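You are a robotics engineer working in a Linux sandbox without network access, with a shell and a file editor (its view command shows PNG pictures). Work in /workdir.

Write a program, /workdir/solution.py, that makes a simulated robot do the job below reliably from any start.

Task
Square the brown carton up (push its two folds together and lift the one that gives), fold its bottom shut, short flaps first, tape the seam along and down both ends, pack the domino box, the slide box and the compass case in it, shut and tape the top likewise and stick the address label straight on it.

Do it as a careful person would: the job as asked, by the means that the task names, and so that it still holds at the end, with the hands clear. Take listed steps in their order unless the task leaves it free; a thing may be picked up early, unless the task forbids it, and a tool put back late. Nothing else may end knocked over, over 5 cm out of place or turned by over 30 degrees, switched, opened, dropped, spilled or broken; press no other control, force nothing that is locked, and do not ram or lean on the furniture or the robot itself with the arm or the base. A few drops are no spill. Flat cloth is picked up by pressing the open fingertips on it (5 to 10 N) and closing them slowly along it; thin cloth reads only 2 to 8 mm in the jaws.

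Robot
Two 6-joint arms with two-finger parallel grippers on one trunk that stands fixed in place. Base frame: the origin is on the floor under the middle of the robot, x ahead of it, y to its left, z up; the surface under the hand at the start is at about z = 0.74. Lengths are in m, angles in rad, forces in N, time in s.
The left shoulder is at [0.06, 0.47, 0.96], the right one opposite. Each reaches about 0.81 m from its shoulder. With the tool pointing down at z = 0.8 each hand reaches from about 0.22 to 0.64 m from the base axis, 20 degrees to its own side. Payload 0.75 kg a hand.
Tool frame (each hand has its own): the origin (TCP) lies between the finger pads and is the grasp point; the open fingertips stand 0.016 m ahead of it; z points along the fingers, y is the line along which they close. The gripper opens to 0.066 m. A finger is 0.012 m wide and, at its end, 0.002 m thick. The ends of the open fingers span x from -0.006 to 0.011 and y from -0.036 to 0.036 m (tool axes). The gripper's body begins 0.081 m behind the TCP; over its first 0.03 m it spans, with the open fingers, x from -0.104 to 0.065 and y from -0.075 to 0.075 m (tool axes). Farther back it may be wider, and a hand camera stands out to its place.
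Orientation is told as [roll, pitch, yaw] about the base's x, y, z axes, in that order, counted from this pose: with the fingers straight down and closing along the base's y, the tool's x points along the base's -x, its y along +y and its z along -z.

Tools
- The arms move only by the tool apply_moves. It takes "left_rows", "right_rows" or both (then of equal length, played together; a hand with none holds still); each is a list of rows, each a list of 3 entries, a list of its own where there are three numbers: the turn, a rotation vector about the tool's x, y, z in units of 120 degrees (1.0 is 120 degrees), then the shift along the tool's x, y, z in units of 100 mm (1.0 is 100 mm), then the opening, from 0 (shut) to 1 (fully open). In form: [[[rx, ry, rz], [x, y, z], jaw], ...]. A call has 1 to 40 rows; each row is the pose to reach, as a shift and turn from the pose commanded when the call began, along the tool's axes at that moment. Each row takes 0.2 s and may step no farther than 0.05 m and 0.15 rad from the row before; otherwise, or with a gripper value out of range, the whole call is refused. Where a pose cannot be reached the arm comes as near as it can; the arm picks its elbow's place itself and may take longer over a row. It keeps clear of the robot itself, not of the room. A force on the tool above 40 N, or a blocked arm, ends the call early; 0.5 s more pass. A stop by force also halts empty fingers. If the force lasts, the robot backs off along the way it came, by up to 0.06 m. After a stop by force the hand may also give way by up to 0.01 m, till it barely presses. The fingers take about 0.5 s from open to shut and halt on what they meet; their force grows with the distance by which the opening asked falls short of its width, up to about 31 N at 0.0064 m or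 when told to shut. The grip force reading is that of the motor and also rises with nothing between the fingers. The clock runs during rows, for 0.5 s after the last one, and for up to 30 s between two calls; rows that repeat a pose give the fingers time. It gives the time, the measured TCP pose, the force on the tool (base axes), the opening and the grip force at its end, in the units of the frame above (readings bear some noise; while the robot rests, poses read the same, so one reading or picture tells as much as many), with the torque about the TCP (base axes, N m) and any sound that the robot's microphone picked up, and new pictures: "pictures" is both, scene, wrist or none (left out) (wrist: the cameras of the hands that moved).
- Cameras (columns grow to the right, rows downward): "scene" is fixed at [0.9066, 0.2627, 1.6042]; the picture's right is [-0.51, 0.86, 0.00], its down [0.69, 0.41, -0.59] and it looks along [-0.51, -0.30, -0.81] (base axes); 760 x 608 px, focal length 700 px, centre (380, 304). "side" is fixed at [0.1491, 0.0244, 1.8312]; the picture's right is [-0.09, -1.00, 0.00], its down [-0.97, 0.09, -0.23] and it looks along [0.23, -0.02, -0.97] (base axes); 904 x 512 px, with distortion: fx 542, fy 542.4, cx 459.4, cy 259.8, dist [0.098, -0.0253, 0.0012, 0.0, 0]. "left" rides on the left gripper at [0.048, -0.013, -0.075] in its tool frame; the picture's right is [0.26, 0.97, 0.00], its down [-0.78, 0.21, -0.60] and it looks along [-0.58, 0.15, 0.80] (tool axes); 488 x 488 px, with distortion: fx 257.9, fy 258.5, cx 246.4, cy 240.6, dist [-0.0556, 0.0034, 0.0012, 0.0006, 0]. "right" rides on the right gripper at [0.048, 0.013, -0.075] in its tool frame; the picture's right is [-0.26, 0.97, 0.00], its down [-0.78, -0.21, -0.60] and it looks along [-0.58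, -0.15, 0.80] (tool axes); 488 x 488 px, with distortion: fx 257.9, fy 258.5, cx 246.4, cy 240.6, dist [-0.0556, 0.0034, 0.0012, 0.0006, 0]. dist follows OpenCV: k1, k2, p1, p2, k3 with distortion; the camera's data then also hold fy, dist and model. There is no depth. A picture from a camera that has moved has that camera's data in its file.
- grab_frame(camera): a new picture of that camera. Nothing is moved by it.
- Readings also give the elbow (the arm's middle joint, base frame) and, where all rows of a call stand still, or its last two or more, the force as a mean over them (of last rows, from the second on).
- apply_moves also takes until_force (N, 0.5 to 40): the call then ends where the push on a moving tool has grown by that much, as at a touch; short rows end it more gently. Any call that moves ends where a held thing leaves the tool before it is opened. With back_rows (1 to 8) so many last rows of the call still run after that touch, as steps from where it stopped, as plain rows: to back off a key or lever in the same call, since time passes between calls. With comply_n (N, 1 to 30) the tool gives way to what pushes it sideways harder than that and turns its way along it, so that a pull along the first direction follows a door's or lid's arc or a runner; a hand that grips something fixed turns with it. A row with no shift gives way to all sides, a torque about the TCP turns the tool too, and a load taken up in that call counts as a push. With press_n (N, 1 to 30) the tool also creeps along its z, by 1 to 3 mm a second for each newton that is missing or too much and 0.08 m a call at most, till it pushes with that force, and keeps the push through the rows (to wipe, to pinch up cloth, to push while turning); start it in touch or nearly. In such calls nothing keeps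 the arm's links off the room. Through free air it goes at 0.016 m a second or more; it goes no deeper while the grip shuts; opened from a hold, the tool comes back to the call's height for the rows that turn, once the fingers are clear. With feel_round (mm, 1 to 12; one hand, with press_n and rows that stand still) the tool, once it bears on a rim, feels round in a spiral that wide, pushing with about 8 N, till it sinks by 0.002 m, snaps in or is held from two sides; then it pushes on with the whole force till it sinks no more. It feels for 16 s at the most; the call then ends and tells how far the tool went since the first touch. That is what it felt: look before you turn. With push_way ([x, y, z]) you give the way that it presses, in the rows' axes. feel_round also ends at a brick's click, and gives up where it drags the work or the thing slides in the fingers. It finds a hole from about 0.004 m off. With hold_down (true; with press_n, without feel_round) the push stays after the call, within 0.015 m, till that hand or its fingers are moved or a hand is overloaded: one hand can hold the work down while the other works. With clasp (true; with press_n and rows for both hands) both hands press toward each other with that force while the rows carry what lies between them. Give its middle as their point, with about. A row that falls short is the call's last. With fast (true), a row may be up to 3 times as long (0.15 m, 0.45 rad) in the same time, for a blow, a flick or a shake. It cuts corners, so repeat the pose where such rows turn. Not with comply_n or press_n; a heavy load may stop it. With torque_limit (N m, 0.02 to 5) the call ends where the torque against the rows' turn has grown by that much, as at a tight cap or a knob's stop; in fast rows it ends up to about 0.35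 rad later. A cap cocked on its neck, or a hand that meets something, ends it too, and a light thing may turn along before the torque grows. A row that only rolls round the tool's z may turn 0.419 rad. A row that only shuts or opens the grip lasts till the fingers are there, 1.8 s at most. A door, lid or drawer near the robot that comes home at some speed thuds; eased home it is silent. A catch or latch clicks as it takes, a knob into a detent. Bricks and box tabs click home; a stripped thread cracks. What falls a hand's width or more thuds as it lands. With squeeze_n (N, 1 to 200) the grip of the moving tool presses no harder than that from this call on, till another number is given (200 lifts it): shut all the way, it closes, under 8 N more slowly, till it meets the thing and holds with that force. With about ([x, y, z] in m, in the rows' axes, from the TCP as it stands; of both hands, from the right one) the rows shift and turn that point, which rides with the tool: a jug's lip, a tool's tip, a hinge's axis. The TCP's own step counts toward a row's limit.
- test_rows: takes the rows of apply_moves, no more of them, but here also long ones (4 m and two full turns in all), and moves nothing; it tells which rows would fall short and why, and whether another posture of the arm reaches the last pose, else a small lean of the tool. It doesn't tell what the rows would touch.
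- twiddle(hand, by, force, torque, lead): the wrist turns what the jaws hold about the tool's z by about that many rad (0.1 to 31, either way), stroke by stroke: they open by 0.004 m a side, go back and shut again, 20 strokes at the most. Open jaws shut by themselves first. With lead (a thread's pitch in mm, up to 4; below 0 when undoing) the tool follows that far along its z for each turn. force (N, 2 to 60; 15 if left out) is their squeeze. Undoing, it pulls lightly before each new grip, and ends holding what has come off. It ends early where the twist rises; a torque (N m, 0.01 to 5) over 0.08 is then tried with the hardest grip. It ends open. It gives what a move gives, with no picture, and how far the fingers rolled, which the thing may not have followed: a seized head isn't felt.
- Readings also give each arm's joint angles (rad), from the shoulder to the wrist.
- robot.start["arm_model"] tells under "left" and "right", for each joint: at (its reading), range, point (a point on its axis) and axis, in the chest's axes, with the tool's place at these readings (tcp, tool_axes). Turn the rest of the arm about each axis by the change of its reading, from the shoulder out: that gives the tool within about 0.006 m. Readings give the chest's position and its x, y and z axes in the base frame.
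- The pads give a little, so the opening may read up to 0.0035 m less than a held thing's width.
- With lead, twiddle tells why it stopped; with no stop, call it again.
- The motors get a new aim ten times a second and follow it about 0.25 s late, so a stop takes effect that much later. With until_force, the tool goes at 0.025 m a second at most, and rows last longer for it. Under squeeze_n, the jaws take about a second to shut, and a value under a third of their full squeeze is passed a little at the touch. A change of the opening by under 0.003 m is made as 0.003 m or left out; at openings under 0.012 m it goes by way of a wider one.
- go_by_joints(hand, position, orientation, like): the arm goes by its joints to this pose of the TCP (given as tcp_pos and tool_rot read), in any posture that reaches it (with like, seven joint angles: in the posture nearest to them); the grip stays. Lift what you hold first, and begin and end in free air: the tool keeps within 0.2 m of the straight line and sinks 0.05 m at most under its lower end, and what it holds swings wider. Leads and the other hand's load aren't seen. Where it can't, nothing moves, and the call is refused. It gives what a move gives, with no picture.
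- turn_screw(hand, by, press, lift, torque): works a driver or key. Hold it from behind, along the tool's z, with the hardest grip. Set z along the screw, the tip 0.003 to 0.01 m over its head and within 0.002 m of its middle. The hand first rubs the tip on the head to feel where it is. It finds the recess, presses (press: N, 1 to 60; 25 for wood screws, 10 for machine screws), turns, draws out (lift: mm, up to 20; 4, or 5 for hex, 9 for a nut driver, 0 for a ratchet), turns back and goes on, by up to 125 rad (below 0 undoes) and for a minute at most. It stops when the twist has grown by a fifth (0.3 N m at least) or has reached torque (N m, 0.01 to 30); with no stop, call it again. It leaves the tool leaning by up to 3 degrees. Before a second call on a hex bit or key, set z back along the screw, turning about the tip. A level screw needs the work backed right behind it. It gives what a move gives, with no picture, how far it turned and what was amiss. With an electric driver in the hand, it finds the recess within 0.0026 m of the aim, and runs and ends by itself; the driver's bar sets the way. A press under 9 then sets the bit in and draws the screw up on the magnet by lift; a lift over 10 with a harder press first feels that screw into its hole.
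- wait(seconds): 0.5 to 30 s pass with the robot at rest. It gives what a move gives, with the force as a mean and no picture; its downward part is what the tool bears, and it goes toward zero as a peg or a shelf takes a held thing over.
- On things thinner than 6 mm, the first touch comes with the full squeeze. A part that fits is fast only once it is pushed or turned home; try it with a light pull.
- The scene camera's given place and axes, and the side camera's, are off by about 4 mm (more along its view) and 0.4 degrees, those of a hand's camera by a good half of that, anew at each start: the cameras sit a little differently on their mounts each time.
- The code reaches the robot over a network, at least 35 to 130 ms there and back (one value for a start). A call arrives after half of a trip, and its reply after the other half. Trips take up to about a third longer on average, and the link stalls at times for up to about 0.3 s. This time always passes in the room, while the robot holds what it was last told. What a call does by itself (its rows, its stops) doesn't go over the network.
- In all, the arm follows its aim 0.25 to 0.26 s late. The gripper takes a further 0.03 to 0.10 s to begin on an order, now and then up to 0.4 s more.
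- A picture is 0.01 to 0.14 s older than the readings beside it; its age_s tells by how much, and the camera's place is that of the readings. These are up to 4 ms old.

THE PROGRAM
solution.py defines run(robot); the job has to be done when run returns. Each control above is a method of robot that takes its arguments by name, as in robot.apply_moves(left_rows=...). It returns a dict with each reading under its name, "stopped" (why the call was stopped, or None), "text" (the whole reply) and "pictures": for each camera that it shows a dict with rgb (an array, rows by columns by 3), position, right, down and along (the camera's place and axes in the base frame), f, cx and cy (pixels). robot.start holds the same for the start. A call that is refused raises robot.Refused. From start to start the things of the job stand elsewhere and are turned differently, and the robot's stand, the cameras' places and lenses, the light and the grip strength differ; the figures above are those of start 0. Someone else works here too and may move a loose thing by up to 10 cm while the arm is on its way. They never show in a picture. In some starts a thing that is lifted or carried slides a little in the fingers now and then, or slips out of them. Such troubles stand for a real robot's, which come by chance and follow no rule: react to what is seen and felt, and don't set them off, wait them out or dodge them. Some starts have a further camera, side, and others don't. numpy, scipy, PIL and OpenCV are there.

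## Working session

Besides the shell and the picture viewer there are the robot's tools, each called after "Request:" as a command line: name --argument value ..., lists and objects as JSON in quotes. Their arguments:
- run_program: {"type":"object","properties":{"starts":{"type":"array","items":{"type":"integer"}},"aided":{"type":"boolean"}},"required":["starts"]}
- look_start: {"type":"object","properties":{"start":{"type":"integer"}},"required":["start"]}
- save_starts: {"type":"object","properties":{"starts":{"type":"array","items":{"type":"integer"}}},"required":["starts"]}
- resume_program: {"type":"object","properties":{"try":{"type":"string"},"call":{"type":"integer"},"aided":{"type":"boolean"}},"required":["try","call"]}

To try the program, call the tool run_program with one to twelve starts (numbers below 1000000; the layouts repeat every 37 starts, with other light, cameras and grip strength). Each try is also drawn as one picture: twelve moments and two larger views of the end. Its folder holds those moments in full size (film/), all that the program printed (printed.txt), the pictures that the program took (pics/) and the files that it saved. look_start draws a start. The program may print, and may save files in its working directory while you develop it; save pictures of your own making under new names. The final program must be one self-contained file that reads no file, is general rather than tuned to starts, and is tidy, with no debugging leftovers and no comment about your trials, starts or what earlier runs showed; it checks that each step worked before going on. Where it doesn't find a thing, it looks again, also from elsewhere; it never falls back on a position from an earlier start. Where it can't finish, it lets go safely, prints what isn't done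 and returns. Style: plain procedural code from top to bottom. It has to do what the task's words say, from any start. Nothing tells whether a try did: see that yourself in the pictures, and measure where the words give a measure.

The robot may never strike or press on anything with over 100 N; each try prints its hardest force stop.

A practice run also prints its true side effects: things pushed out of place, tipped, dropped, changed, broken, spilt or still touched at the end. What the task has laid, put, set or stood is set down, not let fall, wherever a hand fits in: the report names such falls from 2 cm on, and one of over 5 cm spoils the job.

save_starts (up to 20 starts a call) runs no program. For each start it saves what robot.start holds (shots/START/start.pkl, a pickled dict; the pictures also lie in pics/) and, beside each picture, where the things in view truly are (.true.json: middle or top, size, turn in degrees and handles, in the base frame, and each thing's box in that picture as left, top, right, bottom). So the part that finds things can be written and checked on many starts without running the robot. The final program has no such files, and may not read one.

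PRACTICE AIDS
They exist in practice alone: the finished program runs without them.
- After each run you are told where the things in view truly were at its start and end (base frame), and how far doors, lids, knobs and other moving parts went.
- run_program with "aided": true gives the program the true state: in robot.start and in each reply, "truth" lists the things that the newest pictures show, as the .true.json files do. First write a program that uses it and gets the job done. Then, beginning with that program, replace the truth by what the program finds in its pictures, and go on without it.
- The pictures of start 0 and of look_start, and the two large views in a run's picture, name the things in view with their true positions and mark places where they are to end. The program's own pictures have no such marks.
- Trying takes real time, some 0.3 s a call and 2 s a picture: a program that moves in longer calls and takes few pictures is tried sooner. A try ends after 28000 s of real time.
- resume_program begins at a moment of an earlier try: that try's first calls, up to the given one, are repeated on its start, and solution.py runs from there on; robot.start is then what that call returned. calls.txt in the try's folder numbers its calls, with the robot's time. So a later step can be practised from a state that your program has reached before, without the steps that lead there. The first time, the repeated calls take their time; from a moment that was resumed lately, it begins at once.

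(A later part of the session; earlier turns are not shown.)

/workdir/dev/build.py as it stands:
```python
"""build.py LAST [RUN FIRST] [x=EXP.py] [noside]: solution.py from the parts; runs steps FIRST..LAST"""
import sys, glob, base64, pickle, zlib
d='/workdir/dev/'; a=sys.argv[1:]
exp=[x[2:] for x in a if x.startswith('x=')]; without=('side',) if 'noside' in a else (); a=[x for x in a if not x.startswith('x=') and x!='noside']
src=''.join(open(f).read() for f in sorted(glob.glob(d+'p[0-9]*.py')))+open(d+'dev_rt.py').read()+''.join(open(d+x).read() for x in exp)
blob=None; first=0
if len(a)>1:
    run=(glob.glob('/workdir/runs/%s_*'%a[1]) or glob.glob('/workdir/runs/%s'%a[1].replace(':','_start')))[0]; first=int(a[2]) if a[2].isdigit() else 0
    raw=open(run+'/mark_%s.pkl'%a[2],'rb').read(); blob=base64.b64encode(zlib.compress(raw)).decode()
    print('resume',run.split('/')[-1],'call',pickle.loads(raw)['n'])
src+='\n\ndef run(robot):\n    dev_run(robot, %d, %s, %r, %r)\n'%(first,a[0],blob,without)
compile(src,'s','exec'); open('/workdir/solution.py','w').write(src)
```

```bash
cd /workdir/dev; cat p7_fold.py; sed -n 1,59p p4_start.py
```

```text
# --------------------------------------------------- setting the carton up

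def at_folds(F, spread, angle, slid=0.0, depth=None):
    """Both tools at the folds of the carton that lay flat at F, slid along itself and opened by an angle (degrees).

    The right hand's outer fingertip is on the fold, or on the wall at a depth below it.
    """
    a, u = np.radians(angle), F[:3, 0]

    def finger(x, z, lean, y):
        R = frame(-Z * np.cos(np.radians(lean)) + u * np.sin(np.radians(lean)), -u)
        return pose(apply(F, [x + slid - FOLD, 0, z]) - R @ [0.002, -y, 0.016], R)

    x, z, share = spread + LENGTH + BREADTH * np.cos(a) + CARD * np.sin(a), BREADTH * np.sin(a), min(1, angle / 60)
    return (finger(-spread - CARD * np.sin(a), 0.003, max(24, angle - 48), 0.002),
            finger(x, max(0.007, z + 0.002 - 0.008 * share), -9 - 9 * share, 0.033) if depth is None
            else finger(x - depth / np.tan(max(a, np.radians(65))), z + 2 * CARD - depth, -25, 0.033))


def slide_of(F):
    """How far the carton is pushed along itself while it opens, to stay in the right arm's reach."""
    return max(0.03, F[1, 3] + 0.085)


def hold_wall(wall, roll, along, depth=0.084, skew=0):
    """Tool pose that pinches a wall, by way of the open flap at the end to which its y points."""
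    return wall @ tip([along, HEIGHT / 2 + FLAP - depth, 0], rot(Z, skew * np.sign(along)) @ frame(-Y, roll * Z))


def plan_standing():
    """The best way for the right hand to take the open carton by its upper wall and stand it bottom up."""
    square = np.r_[np.pi / 2, S['shape'][1:]]
    before = plates(S['carton'], S['shape'])
    wall = 0 if before[0, 2, 3] > before[2, 2, 3] else 2
    before, after = before[wall], plates(np.eye(4), square)[wall]
    hanging = before @ inv(after)
    goal = min((on_table(planar(*STAND, yaw), 0, square) for yaw in (ALONG, -ALONG)), key=lambda T: gap(T, hanging)[1])
    way = [on_table(between(hanging, goal, t), 0.025, square) for t in np.linspace(0, 1, int(gap(hanging, goal)[1] / 0.25) + 3)]
    paths = [[hold_wall(before, roll, along, depth, skew) for depth, skew in ((-0.015, -15), (0.04, -8), (0.084, 0))]
             + [hold_wall(T @ after, roll, along) for T in way + [goal]]
             + [hold_wall(goal @ after, roll, along, depth, skew) for depth, skew in ((0.04, -8), (-0.012, -18))]
             for roll in (1, -1) for along in np.array([0.04, 0.06, 0.075]) * -np.sign(before[1, 0])]
    return paths, goal


def push(rows=4, **forces):
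    """Change the forces with which the hands press."""
    return move(forces=forces, rows=rows)


def slide_flat():
    """Drag the flat carton to its site, under the fingertips of both hands."""
    goal = S['flat site']

    def prepare():
        start, paths = flat_place(), []
        for hand in HANDS:
            holds_ = [tip([SIGN[hand] * x, 0, 0], rot(Z, swing_) @ frame(rot(Y, SIGN[hand] * lean) @ -Z, roll * Y))
                      for x, lean, swing_ in ((0.12, 0, 0), (0.12, 12, 0), (0.15, 12, 0), (0.155, 20, -30 * SIGN[hand])) for roll in (1, -1)]
            options = [[shifted(F @ H, z * Z) for F, z in ((start, 0.05), (start, 0.007), (goal, 0.007), (goal, 0.05))] for H in holds_]
            paths.append(enter(hand, options, obstacles(['table', 'carton']), 1))
        return paths

    for _ in range(4):
        distance, angle = gap(flat_place(), goal)
        if distance < 0.007 and angle < 0.04:
            return
        paths = meet_carton(prepare, np.zeros(9))
        move(*(path[1] for path in paths), step=0.01)
        push(left=-6 * Z, right=-6 * Z)
        ends = [goal @ inv(flat_place()) @ path[1] for path in paths]
        push(3, **{hand: min(2.5, 150 * gap(path[1], end)[0]) * unit(end[:3, 3] - path[1][:3, 3]) - 6 * Z
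                   for hand, path, end in zip(HANDS, paths, ends)})
        move(*ends, step=0.007)
        move(*(shifted(end, 0.06 * Z) for end in ends), forces={hand: np.zeros(3) for hand in HANDS}, step=0.012)
        note_carton(goal @ inv(flat_place()) @ S['carton'])
        if see_carton(np.zeros(9)) < 0.45:
            find_carton(np.zeros(9))
    raise Failed('the flat carton does not slide')


def opened(F, slid, angle):
    """Pose and shape of the carton that lay flat at F."""
    a = np.radians(angle)
    return lying(*apply(F, [slid + BREADTH / 2 * (np.cos(a) - 1), 0, 0])[:2], yaw_of(F), a), np.r_[a, np.zeros(8)]


def open_folds(F, first, last, slide, depth):
    """Push the folds together from one angle to another, the harder the flatter the carton still is."""
    for low, high, force, down in ((0, 15, 14, 4), (15, 28, 13, 2), (28, 45, 7, 0), (45, 65, 3, 0), (65, 90, 2, 0)):
        angles = np.linspace(max(low, first), min(high, last), 5)[1:]
        if first < high and low < last:
            way = [at_folds(F, 0, a, slide * np.clip((a - 15) / 55, 0, 1), depth) for a in angles]
            move(*map(list, zip(*way)), step=0.008, forces={'left': force * F[:3, 0] - down * Z, 'right': -force * F[:3, 0]})
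    peek()  # DEV


def square_up():
    """Push the two folds together and lift the right one; then bend the corners past square so that they stay."""
    for _ in range(7):
        angle = 0 if S['shape'][0] < 0.15 else np.degrees(S['shape'][0])
        depth = 0.02 if angle > 16 else None
        if angle > 66:
            return
        if angle == 0:
            slide_flat()

        def laid():
            return flat_place() @ pose([BREADTH / 2 * (1 - np.cos(S['shape'][0])), 0, 0])

        def prepare():
            left, right = at_folds(laid(), 0.009, angle, 0, depth)
            away = 0.02 * laid()[:3, 0] * (angle > 16)
            return [enter(hand, [[shifted(T, 0.06 * Z + way), shifted(T, 0.017 * Z + way / 2), T]], obstacles(['table', 'carton']), jaw, 0.008)
                    for hand, T, way, jaw in zip(HANDS, (left, right), (0 * away, away), (0, 1))]

        paths = meet_carton(prepare, np.r_[3 * (angle > 0), np.zeros(8)])
        F = laid()
        u, slide = F[:3, 0], slide_of(F) * (depth is None)
        for k, step, within in ((1, 0.015, 0.001), (2, 0.006, 0.0007)):
            move(*(path[k] for path in paths), step=step)
            settle(within, **{hand: path[k] for hand, path in zip(HANDS, paths)})
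        for force in (3, 14) if angle < 15 else (2,):
            move(*at_folds(F, 0, angle, 0, depth), step=0.004, rows=5, forces={'left': force * u - 4 * Z * (angle < 15), 'right': -force * u})
        open_folds(F, angle, 90 if depth else 80, slide, depth)
        if depth:
            move(right=at_folds(F, 0, 90, 0, 0.028)[1], forces={'right': -10 * Z - 2 * u}, rows=5)
        else:
            move(right=[at_folds(F, (80 - a) / 1500, a, slide)[1] for a in (70, 55, 40, 28)], forces={'right': np.zeros(3)}, step=0.012)
        peek()  # DEV
        move(left=shifted(aimed('left'), 0.02 * Z - 0.025 * u), forces={'left': np.zeros(3)}, step=0.01)
        move(left=shifted(aimed('left'), 0.14 * Z - 0.06 * u))
        for angles, force in (((97, 104, 110), 10), ((117, 124, 132), 5), ((120, 108, 96), 0)) if depth else ():
            move(right=[at_folds(F, 0, a, 0, 0.028)[1] for a in angles], step=0.008, forces={'right': -force * Z})
        move(right=shifted(aimed('right'), 0.02 * u + 0.05 * Z), step=0.01)
        note_carton(*opened(F, slide, 76 if depth else 24))
        find_carton((12,) + (2,) * 8, [opened(F, slide / 2, a) for a in (2, 24, 40, 58, 100)])
    raise Failed('the carton does not stay open')


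def stand_up():
    """Stand the open carton on the edges of its top flaps."""
    for _ in range(3):
        if S['carton'][2, 2] > 0.9:
            return
        park('left')
        (path,) = meet_carton(lambda: [enter('right', plan_standing()[0], obstacles(['carton']), 0.5, 0.012)])
        fallen, goal = (S['carton'], S['shape']), plan_standing()[1]
        move(right=path[1:3], step=0.012)
        settle(right=path[2])
        grip(right=0)
        if move(right=path[3], step=0.01) and move(right=path[4:-3], step=0.015, angle=0.06):
            move(right=path[-3], step=0.005)
        peek()  # DEV
        grip(right=0.4)
        move(right=path[-2:], step=0.012)
        note_carton(goal)
        find_carton((8,) + (4,) * 8, [fallen])
    raise Failed('the carton does not stand')


# ------------------------------------------------------ shutting the flaps

def own_side(hand):
    """The deck, turned so that its y points to the hand's end."""
    return deck() @ pose(R=rot(Z, 90 + 90 * SIGN[hand]))


def on_short(hand, roll, angle, lean, radius=0.048, x=0.0):
    """Fingertips on the outside of the short flap at the hand's end, side by side across the carton."""
    a, R = np.radians(angle), frame(rot(X, -lean) @ -Z, roll * X)
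    normal = np.array([0, np.cos(a), np.sin(a)])
    point = np.array([x, (LENGTH + CARD) / 2 - radius * np.sin(a), radius * np.cos(a) - 1.5 * CARD])
    return own_side(hand) @ tip(point + normal * (CARD / 2 + 0.0055 * abs(normal @ R[:, 0])), R)


def on_long(hand, roll, lean, angle):
    """Closed fingertips on the outside of a long flap: the near one for the right hand, the far one for the left."""
    a, R = np.radians(angle), rot(Z, np.interp(angle, [0, 50], [-15, 0])) @ frame(rot(X, -lean) @ -Z, roll * X)
    point = [(BREADTH + CARD) / 2 - 0.056 * np.sin(a) + 0.005 * np.cos(a), 0.02, 0.056 * np.cos(a) + 0.006 * np.sin(a) - CARD / 2]
    return own_side(hand) @ tip(point, R)


def forked(hand, radius, leans):
    """Ways to pinch a hand's long flap at a radius from its hinge, bend it in, ease it back and leave it."""
    first = long_flap(hand)[1]
    stages = [(first, 0.06), (first, radius)] + [(a, radius) for a in np.linspace(first, 56, 4)[1:]] + [(25, radius), (25, 0.085)]
    return [[own_side(hand) @ pose([(BREADTH + CARD) / 2, 0, -CARD / 2], rot(Y, -a)) @ tip([0, 0.078, r], frame(rot(X, -lean) @ -Z, roll * X))
             for a, r in stages] for lean in leans for roll in (1, -1)]


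def long_flap(hand):
    """The plate number of a hand's long flap, and its angle in degrees."""
    flap = upper_flaps()[int(hand == 'left')]
    return flap, np.degrees(S['shape'][flap - 3])


def fold_first_flap():
    """Hold the near wall with the left hand, and square the corners by folding in the right short flap."""
    def prepare():
        wall = deck() @ pose([-(BREADTH + CARD) / 2, 0, -(HEIGHT + CARD) / 2], np.column_stack([Y, Z, X]))
        wall[:3, 3] = plates(S['carton'], S['shape'])[upper_flaps()[0] % 4, :3, 3]
        paths = [[hold_wall(wall, roll, 0.05, depth) for depth in (-0.015, 0.04, 0.084)] for roll in (1, -1)]
        return [enter('left', paths, obstacles(['carton']), 0.5, 0.012)]

    (pinch,) = meet_carton(prepare)
    near, _, right, _ = upper_flaps()
    move(left=pinch[1:], step=0.012)
    settle(left=pinch[2])
    grip(left=0)
    shape = np.r_[np.pi / 2, S['shape'][1:]]
    square = plates(S['carton'], S['shape'])[near % 4] @ inv(plates(np.eye(4), shape)[near % 4])
    goal = planar(*SITE, min((ALONG, -ALONG), key=lambda yaw: abs(wrap(yaw - yaw_of(square)))), square[2, 3])
    change = goal @ inv(planar(*square[:2, 3], yaw_of(square), square[2, 3]))
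    move(left=[shifted(pinch[2], 0.004 * Z), shifted(change @ pinch[2], 0.004 * Z), change @ pinch[2]], step=0.008, angle=0.05)
    note_carton(change @ square, shape)
    peek()  # DEV
    stages = [(a, 40, 0.055, 0.028) for a in (-38, -10, 5, 25)] + [(45, 42, 0.053, 0.02), (70, 44, 0.05, 0.008)]
    paths = [[on_short('right', roll, *stage) for stage in stages + [(a, 44, 0.045) for a in (90, 110, 120)]] for roll in (1, -1)]
    path = enter('right', paths, around(right, right % 4), 1, 0.012, 14)
    move(right=path[1:6], step=0.0055)
    move(right=path[6:], jaws={'right': 0.5}, step=0.006)
    peek()  # DEV
    call('wait', seconds=8)
    move(right=path[-2:3:-1] + [shifted(path[4], 0.04 * Z - 0.02 * deck()[:3, 1])], step=0.012)
    set_flaps([right], [75])
    grip(left=0.5)
    move(left=change @ pinch[0], step=0.02)
    peek()  # DEV


def press_long_flap(hand):
    """Push a hand's long flap down, and keep the carton on the table by it."""
    flap, angle = long_flap(hand)
    paths = [[on_long(hand, roll, lean, a) for a in np.linspace(angle - 26, 90, 9)] for lean in (48, 40, 33) for roll in (1, -1)]
    path = enter(hand, paths, around(flap, flap % 4), 0, 0.008, 14)
    move(**{hand: path[1:]}, step=0.006)
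    push(**{hand: -15 * Z})
    set_flaps([flap], [90])
    peek()  # DEV


def release_long_flaps():
    call('wait', seconds=10)
    move(*(shifted(aimed(hand), 0.07 * Z - 0.03 * SIGN[hand] * Y) for hand in HANDS), forces={hand: np.zeros(3) for hand in HANDS}, step=0.01)
    set_flaps(upper_flaps()[:2], [53, 53])


def fold_other_flaps():
    """Fold in the left short flap, then the long flaps over both short ones. One hand always holds the carton.

    The right hand pinches the near flap so deep that its inner finger keeps the right short flap down.
    """
    near, far, right, left = upper_flaps()

    def prepare():
        shorts = [[on_short('left', roll, a, 48, 0.05, 0.02) for a in (-28, 0, 20, 45, 70, 90, 108)] for roll in (1, -1)]
        return [enter('left', shorts, around(left, left % 4), 0, 0.012, 14),
                enter('right', forked('right', -0.002, [40]), obstacles(['carton']), 0.4, 0.008)]

    short, fork = meet_carton(prepare, (3,) + (8,) * 8)
    move(right=fork[1], step=0.01)
    grip(right=0)
    move(left=short[1:], step=0.006)
    move(right=fork[2:5], step=0.006, angle=0.05)
    peek()  # DEV
    move(left=[short[-2], shifted(short[-2], 0.06 * Z + 0.06 * deck()[:3, 1])], step=0.012)
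    set_flaps([near, right, left], [50, 90, 90])
    see_carton((2,) + (6,) * 8)
    pinch = enter('left', forked('left', 0.035, [52, 58, 64]), obstacles(['carton']), 0.4, 0.008)
    move(left=pinch[1], step=0.01)
    grip(left=0)
    move(left=pinch[2:5], step=0.006, angle=0.05)
    set_flaps([far], [50])
    peek()  # DEV
    for hand, path, flap in (('right', fork, near), ('left', pinch, far)):
        move(**{hand: path[5]}, step=0.006, angle=0.05)
        grip(**{hand: 0.4})
        peek()  # DEV
        move(**{hand: path[6]}, step=0.01)
        set_flaps([flap], [27])
        see_carton((2,) + (6,) * 8)
        press_long_flap(hand)
    release_long_flaps()


def shut_flaps():
    glance()
    clear_zone(site_zone())
    for _ in range(6):
        near, far, right, left = np.degrees(S['shape'][upper_flaps() - 3])
        check(max(near, far) < 38 or min(right, left) > 70, 'a short flap is not under the long ones')
        if min(near, far) > 42:
            return
        if right < 45:
            fold_first_flap()
        elif gap(deck(), planar(*SITE, 0, deck()[2, 3]))[0] > 0.025 or abs(yaw_of(deck())) > 0.17:
            turn_carton(SITE, ALONG)
            continue
        elif max(near, far) < 38:
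            fold_other_flaps()
        else:
            for hand in HANDS if far > near else HANDS[::-1]:
                see_carton()
                press_long_flap(hand)
            release_long_flaps()
        find_carton((4,) + (6,) * 8, flaps=True)
    raise Failed('the flaps do not stay folded')


# ----------------------------------------------------------- getting ready

def begin(robot):
    LINK.update(robot=robot, last=robot.start)
    for name, picture in robot.start['pictures'].items():
        if name not in LINK.get('without', ()):  # DEV
            S['cal'][name] = np.zeros(18 if name in HANDS else 6)
    for hand in HANDS:
        S['mount'][hand] = view(hand, robot.start['pictures'][hand])['told']
        S['jaw'][hand] = 1.0
        resync(hand)
    S['things']['board'] = ([pose([0.74, 0, 0.84], rot(Y, 30))], [np.array([0.07, 0.4, 0.2])])
    S['things']['unknown'] = ([pose([0.5, 0, TABLE])], [np.array([0.3, 0.7, 0.08])])


def survey_postures(hand, target, count):
    """Postures that show the target to the hand's camera and differ as much as can be."""
    rng, blocks, other, found = np.random.default_rng(1), obstacles(), other_arm(hand), []
    for _ in range(20000):
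        eye = target + rng.uniform([-0.2, -0.22, 0.17], [0.12, 0.22, 0.36])
        T = camera_on(hand, eye, target + rng.uniform(-0.05, 0.05, 3) * [1, 1, 0], rng.normal(size=3))
        found += [q for q in postures(hand, T) if margin(q) > 0.2 and q[4] > 0.35 and abs(q[3]) < 1.7
                  and clearance(hand, q, blocks, 1, other) > 0.025]
        if len(found) >= 150:
            break
    check(len(found) > count, 'the %s camera can not be brought to the carton' % hand)
    spaced = np.array(found) / np.std(found, 0)
    chosen = [0]
    while len(chosen) < count:
        chosen.append(cdist(spaced, spaced[chosen]).min(1).argmax())
    return sorted((found[k] for k in chosen), key=lambda q: q[5] + q[3])


def sight_flat_carton():
    """The fixed cameras' pictures of the flat carton, its place, and points on its face."""
    fixed = look(*fixed_cameras())
    *place, match = find_flat_carton(fixed)
    if match < 0.3:
        watch(np.array([0.42, 0, TABLE]), distance=0.42)
        *place, match = find_flat_carton(fixed + look(*HANDS))
        park()
    log('flat', np.array(place), match)  # DEV
    check(match > 0.15, 'the flat carton is not to be seen')
    face = apply(planar(*place), lattice((-0.14, 0.14), (-0.08, 0.08), 0.008))
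    for v in fixed:
        balance([v], face, CARD_COLOUR)
    return fixed, np.array(place), face


def learn_arms():
    """Find the flat carton and calibrate both arms and all cameras on it."""
    park()
    fixed, place, _ = sight_flat_carton()
    groups, places, todo = [fixed], [place], list(HANDS)
    while todo:
        own = []
        for q in survey_postures(todo[0], np.r_[places[-1][:2], TABLE], 11):
```

```bash
cd /workdir/dev; wc -l p*.py dev_rt.py build.py; cat p1_base.py
```

```text
   328 p1_base.py
   375 p2_see.py
   126 p2t_things.py
   152 p3_plan.py
   144 p4_start.py
   131 p5_carton.py
   200 p6_room.py
   310 p7_fold.py
   281 p8_tape.py
   143 p9_job.py
   113 dev_rt.py
    12 build.py
  2315 total
"""Set up, pack, tape and label the brown carton."""
import cv2
import numpy as np
from scipy.ndimage import map_coordinates
from scipy.sparse.csgraph import dijkstra
from scipy.spatial import ConvexHull
from scipy.spatial.distance import cdist
from scipy.spatial.transform import Rotation

TABLE = 0.74
X, Y, Z = np.eye(3)
DOWN = np.diag([-1.0, 1.0, -1.0])
HANDS = ('left', 'right')
SIGN = {'left': -1.0, 'right': 1.0}

# What the program knows: commands, calibration and where things are.
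S = {'cmd': {}, 'aim': {}, 'way': {}, 'force': {}, 'jaw': {}, 'cal': {}, 'gain': {}, 'mount': {}, 'things': {}, 'load': {},
     'point': {}, 'weight': {}, 'place': {}}
LINK = {}


class Failed(Exception):
    """A step that can't be finished."""


def check(condition, complaint):
    if not condition:
        raise Failed(complaint)


# ---------------------------------------------------------------- geometry

def unit(v):
    v = np.asarray(v, float)
    return v / np.linalg.norm(v)


def turn(vector):
    return cv2.Rodrigues(np.asarray(vector, float))[0]


def rot(axis, degrees):
    return turn(unit(axis) * np.radians(degrees))


def pose(p=(0, 0, 0), R=np.eye(3)):
    T = np.eye(4)
    T[:3, :3] = R
    T[:3, 3] = p
    return T


def small(x):
    """Pose from a shift and a rotation vector."""
    return pose(x[:3], turn(x[3:6]))


def planar(x, y, yaw, z=TABLE):
    return pose([x, y, z], turn([0, 0, yaw]))


def yaw_of(T):
    return np.arctan2(T[1, 0], T[0, 0])


def wrap(angle):
    return (angle + np.pi) % (2 * np.pi) - np.pi


def inv(T):
    return pose(-T[:3, :3].T @ T[:3, 3], T[:3, :3].T)


def apply(T, points):
    return np.asarray(points, float) @ T[:3, :3].T + T[:3, 3]


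def shifted(T, d):
    return pose(T[:3, 3] + d, T[:3, :3])


def frame(z, y):
    """Axes with the given z, and y as near as can be to the given one."""
    z = unit(z)
    y = unit(np.asarray(y, float) - z * np.dot(y, z))
    return np.column_stack([np.cross(y, z), y, z])


def tip(p, R):
    """Tool pose that puts the middle between the fingertips at p."""
    return pose(np.asarray(p, float) - R @ [0.002, 0, 0.016], R)


def lattice(xs, ys, z, count=24):
    return np.stack(np.meshgrid(np.linspace(*xs, count), np.linspace(*ys, count), [z]), -1).reshape(-1, 3)


def rotvec(R):
    return Rotation.from_matrix(R).as_rotvec()


def between(A, B, t):
    R = A[:3, :3] @ turn(t * rotvec(A[:3, :3].T @ B[:3, :3]))
    return pose(A[:3, 3] + t * (B[:3, 3] - A[:3, 3]), R)


def gap(A, B):
    cos = (np.trace(A[:3, :3].T @ B[:3, :3]) - 1) / 2
    return np.linalg.norm(A[:3, 3] - B[:3, 3]), np.arccos(np.clip(cos, -1, 1))


# -------------------------------------------------------------- kinematics

LIMITS = np.array([[-3.054, 3.054], [-1.815, 1.222], [0.035, 3.107],
                   [-3.054, 3.054], [-1.833, 2.199], [-3.054, 3.054]])
LINKS = np.array([[0, 0, 0], [0, 0, 0], [0.0595, 0, 0.3], [0, 0, 0.2], [0, 0, 0.1], [0, 0, 0.1997]])
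STIFFNESS = np.array([70, 270, 240, 80, 120, 6.0])
FRICTION = np.array([0.0016, 0.0130, 0.0068, 0.002, 0.002, 0.002])
# An arm's calibration: joint offsets (6), base pose (6), camera mount (6).
ARM_PRIOR = np.r_[np.radians([1, 1, 1, 3, 3, 3]), [0.007] * 3, np.radians([0.8, 0.8, 0.01]),
                  [0.002] * 3, np.radians([0.25] * 3)]
NOMINAL = np.zeros(18)


def shoulder(hand, cal):
    return shifted(small(cal[6:12]), [0.06, -0.47 * SIGN[hand], 0.96])


def chain(hand, q, cal=None):
    """Frames of the six links; the last is the tool's."""
    cal = S['cal'][hand] if cal is None else cal
    T, frames = shoulder(hand, cal), []
    for j, angle in enumerate(q + cal[:6]):
        T = T @ pose(LINKS[j], turn(angle * (Y if j in (1, 2, 4) else SIGN[hand] * Z)))
        frames.append(T)
    return frames


def fk(hand, q, cal=None):
    return chain(hand, q, cal)[-1]


def postures(hand, T, cal=None):
    """Joint readings for a tool pose: none, or one for each way the wrist can bend."""
    cal = S['cal'][hand] if cal is None else cal
    s, T = SIGN[hand], inv(shoulder(hand, cal)) @ T
    w = T[:3, 3] - LINKS[5, 2] * T[:3, 2]
    upper, lower, crank = np.hypot(0.3, 0.0595), 0.3, np.arctan2(0.0595, 0.3)
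    cos = (w @ w - upper ** 2 - lower ** 2) / (2 * upper * lower)
    if abs(cos) > 1:
        return []
    waist, bend = np.arctan2(w[1], w[0]), np.arccos(cos)
    lift = np.arctan2(np.hypot(w[0], w[1]), w[2]) - np.arctan2(lower * np.sin(bend), upper + lower * cos) - crank
    M = (turn(waist * Z) @ turn((lift + bend + crank) * Y)).T @ T[:3, :3]
    pitch = np.arccos(np.clip(M[2, 2], -1, 1))
    return [wrap(np.array([s * waist, lift, bend + crank, s * np.arctan2(k * M[1, 2], k * M[0, 2]), k * pitch,
                           s * np.arctan2(k * M[2, 1], -k * M[2, 0])]) - cal[:6]) for k in (1, -1)]


def margin(q):
    """How far the joints are from their ends and from a stretched elbow."""
    return min(np.min(q - LIMITS[:, 0]), np.min(LIMITS[:, 1] - q), q[2] - 0.36)


def nearest(hand, T, like, cal=None):
    found = [q for q in postures(hand, T, cal) if margin(q) > 0.02]
    return min(found, key=lambda q: np.abs(q - like).sum()) if found else None


def sag(hand, q):
    """How far gravity pulls the joints from their command."""
    F = chain(hand, q, NOMINAL)
    masses = [(1, 0.8, apply(F[1], [0.04, 0, 0.2])), (2, 0.32, apply(F[2], [0, 0, 0.1])),
              (2, 0.41, apply(F[3], [0, 0, 0.05])), (2, 0.7, apply(F[4], [0, 0, 0.1]))]
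    out = np.zeros(6)
    for j in (1, 2):
        out[j] = 0.0026 * sum(F[j][:3, 1] @ np.cross(c - F[j][:3, 3], -9.81 * m * Z) for k, m, c in masses if k >= j)
    return out


def lead(hand, q, force):
    """How far the command has to lie ahead of the joints to bear the load and to push with this force."""
    F = chain(hand, q)
    middle, weight = S['weight'].get(hand, (np.zeros(3), 0))
    points = apply(F[5], [S['point'].get(hand, [0, 0, 0.016]), middle])
    axes = [T[:3, 1] if j in (1, 2, 4) else SIGN[hand] * T[:3, 2] for j, T in enumerate(F)]
    return np.array([axis @ np.cross(points - T[:3, 3], [force, weight * Z]).sum(0) for axis, T in zip(axes, F)]) / STIFFNESS


def read_pose(hand, reply):
    return pose(reply[hand + '_tcp_pos'], Rotation.from_euler('xyz', reply[hand + '_tool_rot']).as_matrix() @ DOWN)


def joints(hand):
    """The joint readings, refined by the finer reading of the tool's place."""
    q = np.delete(LINK['last'][hand + '_joint angles'], 2)
    fine = min(postures(hand, read_pose(hand, LINK['last']), NOMINAL) or [q], key=lambda p: np.abs(p - q).sum())
    return fine if np.abs(fine - q).max() < 0.01 else q


def tool(hand):
    """Where the tool truly is."""
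    return fk(hand, joints(hand))


def aimed(hand):
    """Where the tool was last sent."""
    return fk(hand, S['aim'][hand])


def width(hand):
    return LINK['last'][hand + '_width']


# ------------------------------------------------------------------ motion

def call(name, **args):
    reply = getattr(LINK['robot'], name)(**args)
    if name != 'grab_frame':
        LINK['last'] = reply
        LINK['sounds'] = LINK.get('sounds', '') + ''.join(line for line in reply['text'].splitlines() if line.startswith('heard'))
    after_call(name, reply)  # DEV
    return reply


def listen():
    """What the microphone has picked up since it was last asked."""
    return LINK.pop('sounds', '')


def resync(hand, q=None):
    """Give the arm a command that is known exactly: this posture, or to stay where it is."""
    q = joints(hand) if q is None else q
    T = fk(hand, q - sag(hand, q), NOMINAL)
    call('go_by_joints', hand=hand, position=T[:3, 3].tolist(), like=np.insert(q, 2, 0).tolist(),
         orientation=Rotation.from_matrix(T[:3, :3] @ DOWN).as_euler('xyz').tolist())
    S['cmd'][hand], S['aim'][hand], S['way'][hand], S['force'][hand] = T, q, np.zeros(6), np.zeros(3)


def follow(hand, poses, start=None):
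    """Joint path through the poses, or None if the arm can't follow them."""
    q, path = S['aim'][hand] if start is None else start, []
    for T in poses:
        new = nearest(hand, T, q)
        if new is None or np.abs(new - q).max() > 0.9:
            return None
        q = new
        path.append(q)
    return path


def subdivide(ways, step, angle, rows=1):
    """Cut the hands' way points into common small steps."""
    out = {hand: [] for hand in ways}
    for k in range(max(len(way) for way in ways.values()) - 1):
        legs = {hand: (way[min(k, len(way) - 1)], way[min(k + 1, len(way) - 1)]) for hand, way in ways.items()}
        sizes = [gap(*leg) for leg in legs.values()]
        n = int(max(rows, *(np.ceil(max(d / step, a / angle) - 1e-6) for d, a in sizes)))
        for hand, leg in legs.items():
            out[hand] += [between(*leg, (i + 1) / n) for i in range(n)]
    return out


def play(paths, jaws=None, rest=0, forces=None, **options):
    """Run joint paths, one row for each point, making up for sag and friction and adding the forces to push with."""
    S['jaw'].update(jaws or {})
    poses = {}
    for hand, path in paths.items():
        poses[hand], q, way = [S['cmd'][hand]], S['aim'][hand], S['way'][hand]
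        before = S['force'][hand]
        S['force'][hand] = np.asarray((forces or {}).get(hand, before), float)
        ahead = q + lead(hand, q, before)
        for k, q in enumerate(path):
            behind, ahead = ahead, q + lead(hand, q, before + (S['force'][hand] - before) * (k + 1) / len(path))
            way = np.clip(way + (ahead - behind) / 0.002, -1, 1)
            poses[hand].append(fk(hand, ahead - sag(hand, q) + way * FRICTION, NOMINAL))
        poses[hand] += poses[hand][-1:] * rest
        S['aim'][hand], S['way'][hand] = q, way
    poses = subdivide(poses, 0.048, 0.145)
    for i in range(0, len(next(iter(poses.values()))), 40):
        args = dict(options)
        for hand in paths:
            steps = [inv(S['cmd'][hand]) @ T for T in poses[hand][i:i + 40]]
            args[hand + '_rows'] = [[(rotvec(D[:3, :3]) / np.radians(120)).tolist(), (10 * D[:3, 3]).tolist(), S['jaw'][hand]]
                                    for D in steps]
            S['cmd'][hand] = poses[hand][i:i + 40][-1]
        reply = call('apply_moves', **args)
        if reply['stopped'] or 'out of reach' in reply['text']:
            for hand in paths:
                resync(hand)
            return False
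    return True


def move(left=None, right=None, jaws=None, step=0.03, angle=0.11, rest=0, forces=None, rows=1, **options):
    """Move the hands in straight lines through one pose or a list of poses each."""
    goals = {'left': left, 'right': right}
    ways = {}
    for hand in HANDS:
        if goals[hand] is not None or hand in (jaws or {}) or hand in (forces or {}):
            goal = aimed(hand) if goals[hand] is None else goals[hand]
            ways[hand] = [aimed(hand)] + (goal if isinstance(goal, list) else [goal])
    paths = {hand: follow(hand, poses) for hand, poses in subdivide(ways, step, angle, rows).items()}
    for hand, path in paths.items():
        if path is None:
            raise Failed('the %s arm does not reach' % hand)
    return play(paths, jaws, rest, forces, **options)


def swing(goals, jaws=None, speed=1.0):
    """Move by joints, through one posture or a list of postures for each hand."""
    ways = {hand: [S['aim'][hand]] + (goal if isinstance(goal, list) else [goal]) for hand, goal in goals.items()}
    paths = {hand: [] for hand in goals}
    for k in range(max(len(way) for way in ways.values()) - 1):
        legs = {hand: (way[min(k, len(way) - 1)], way[min(k + 1, len(way) - 1)]) for hand, way in ways.items()}
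        n = 1
        for hand, (a, b) in legs.items():
            poses = [fk(hand, a + t * (b - a)) for t in np.linspace(0, 1, 9)]
            d, r = 8 * np.max([gap(A, B) for A, B in zip(poses, poses[1:])], 0)
            n = max(n, int(np.ceil(max(d / 0.033, r / 0.115, np.abs(b - a).max() / 0.2) / speed)))
        for hand, (a, b) in legs.items():
            paths[hand] += [a + (i + 1) / n * (b - a) for i in range(n)]
    return play(paths, jaws)


def grip(rest=3, **jaws):
    return move(jaws=jaws, rest=rest)
```

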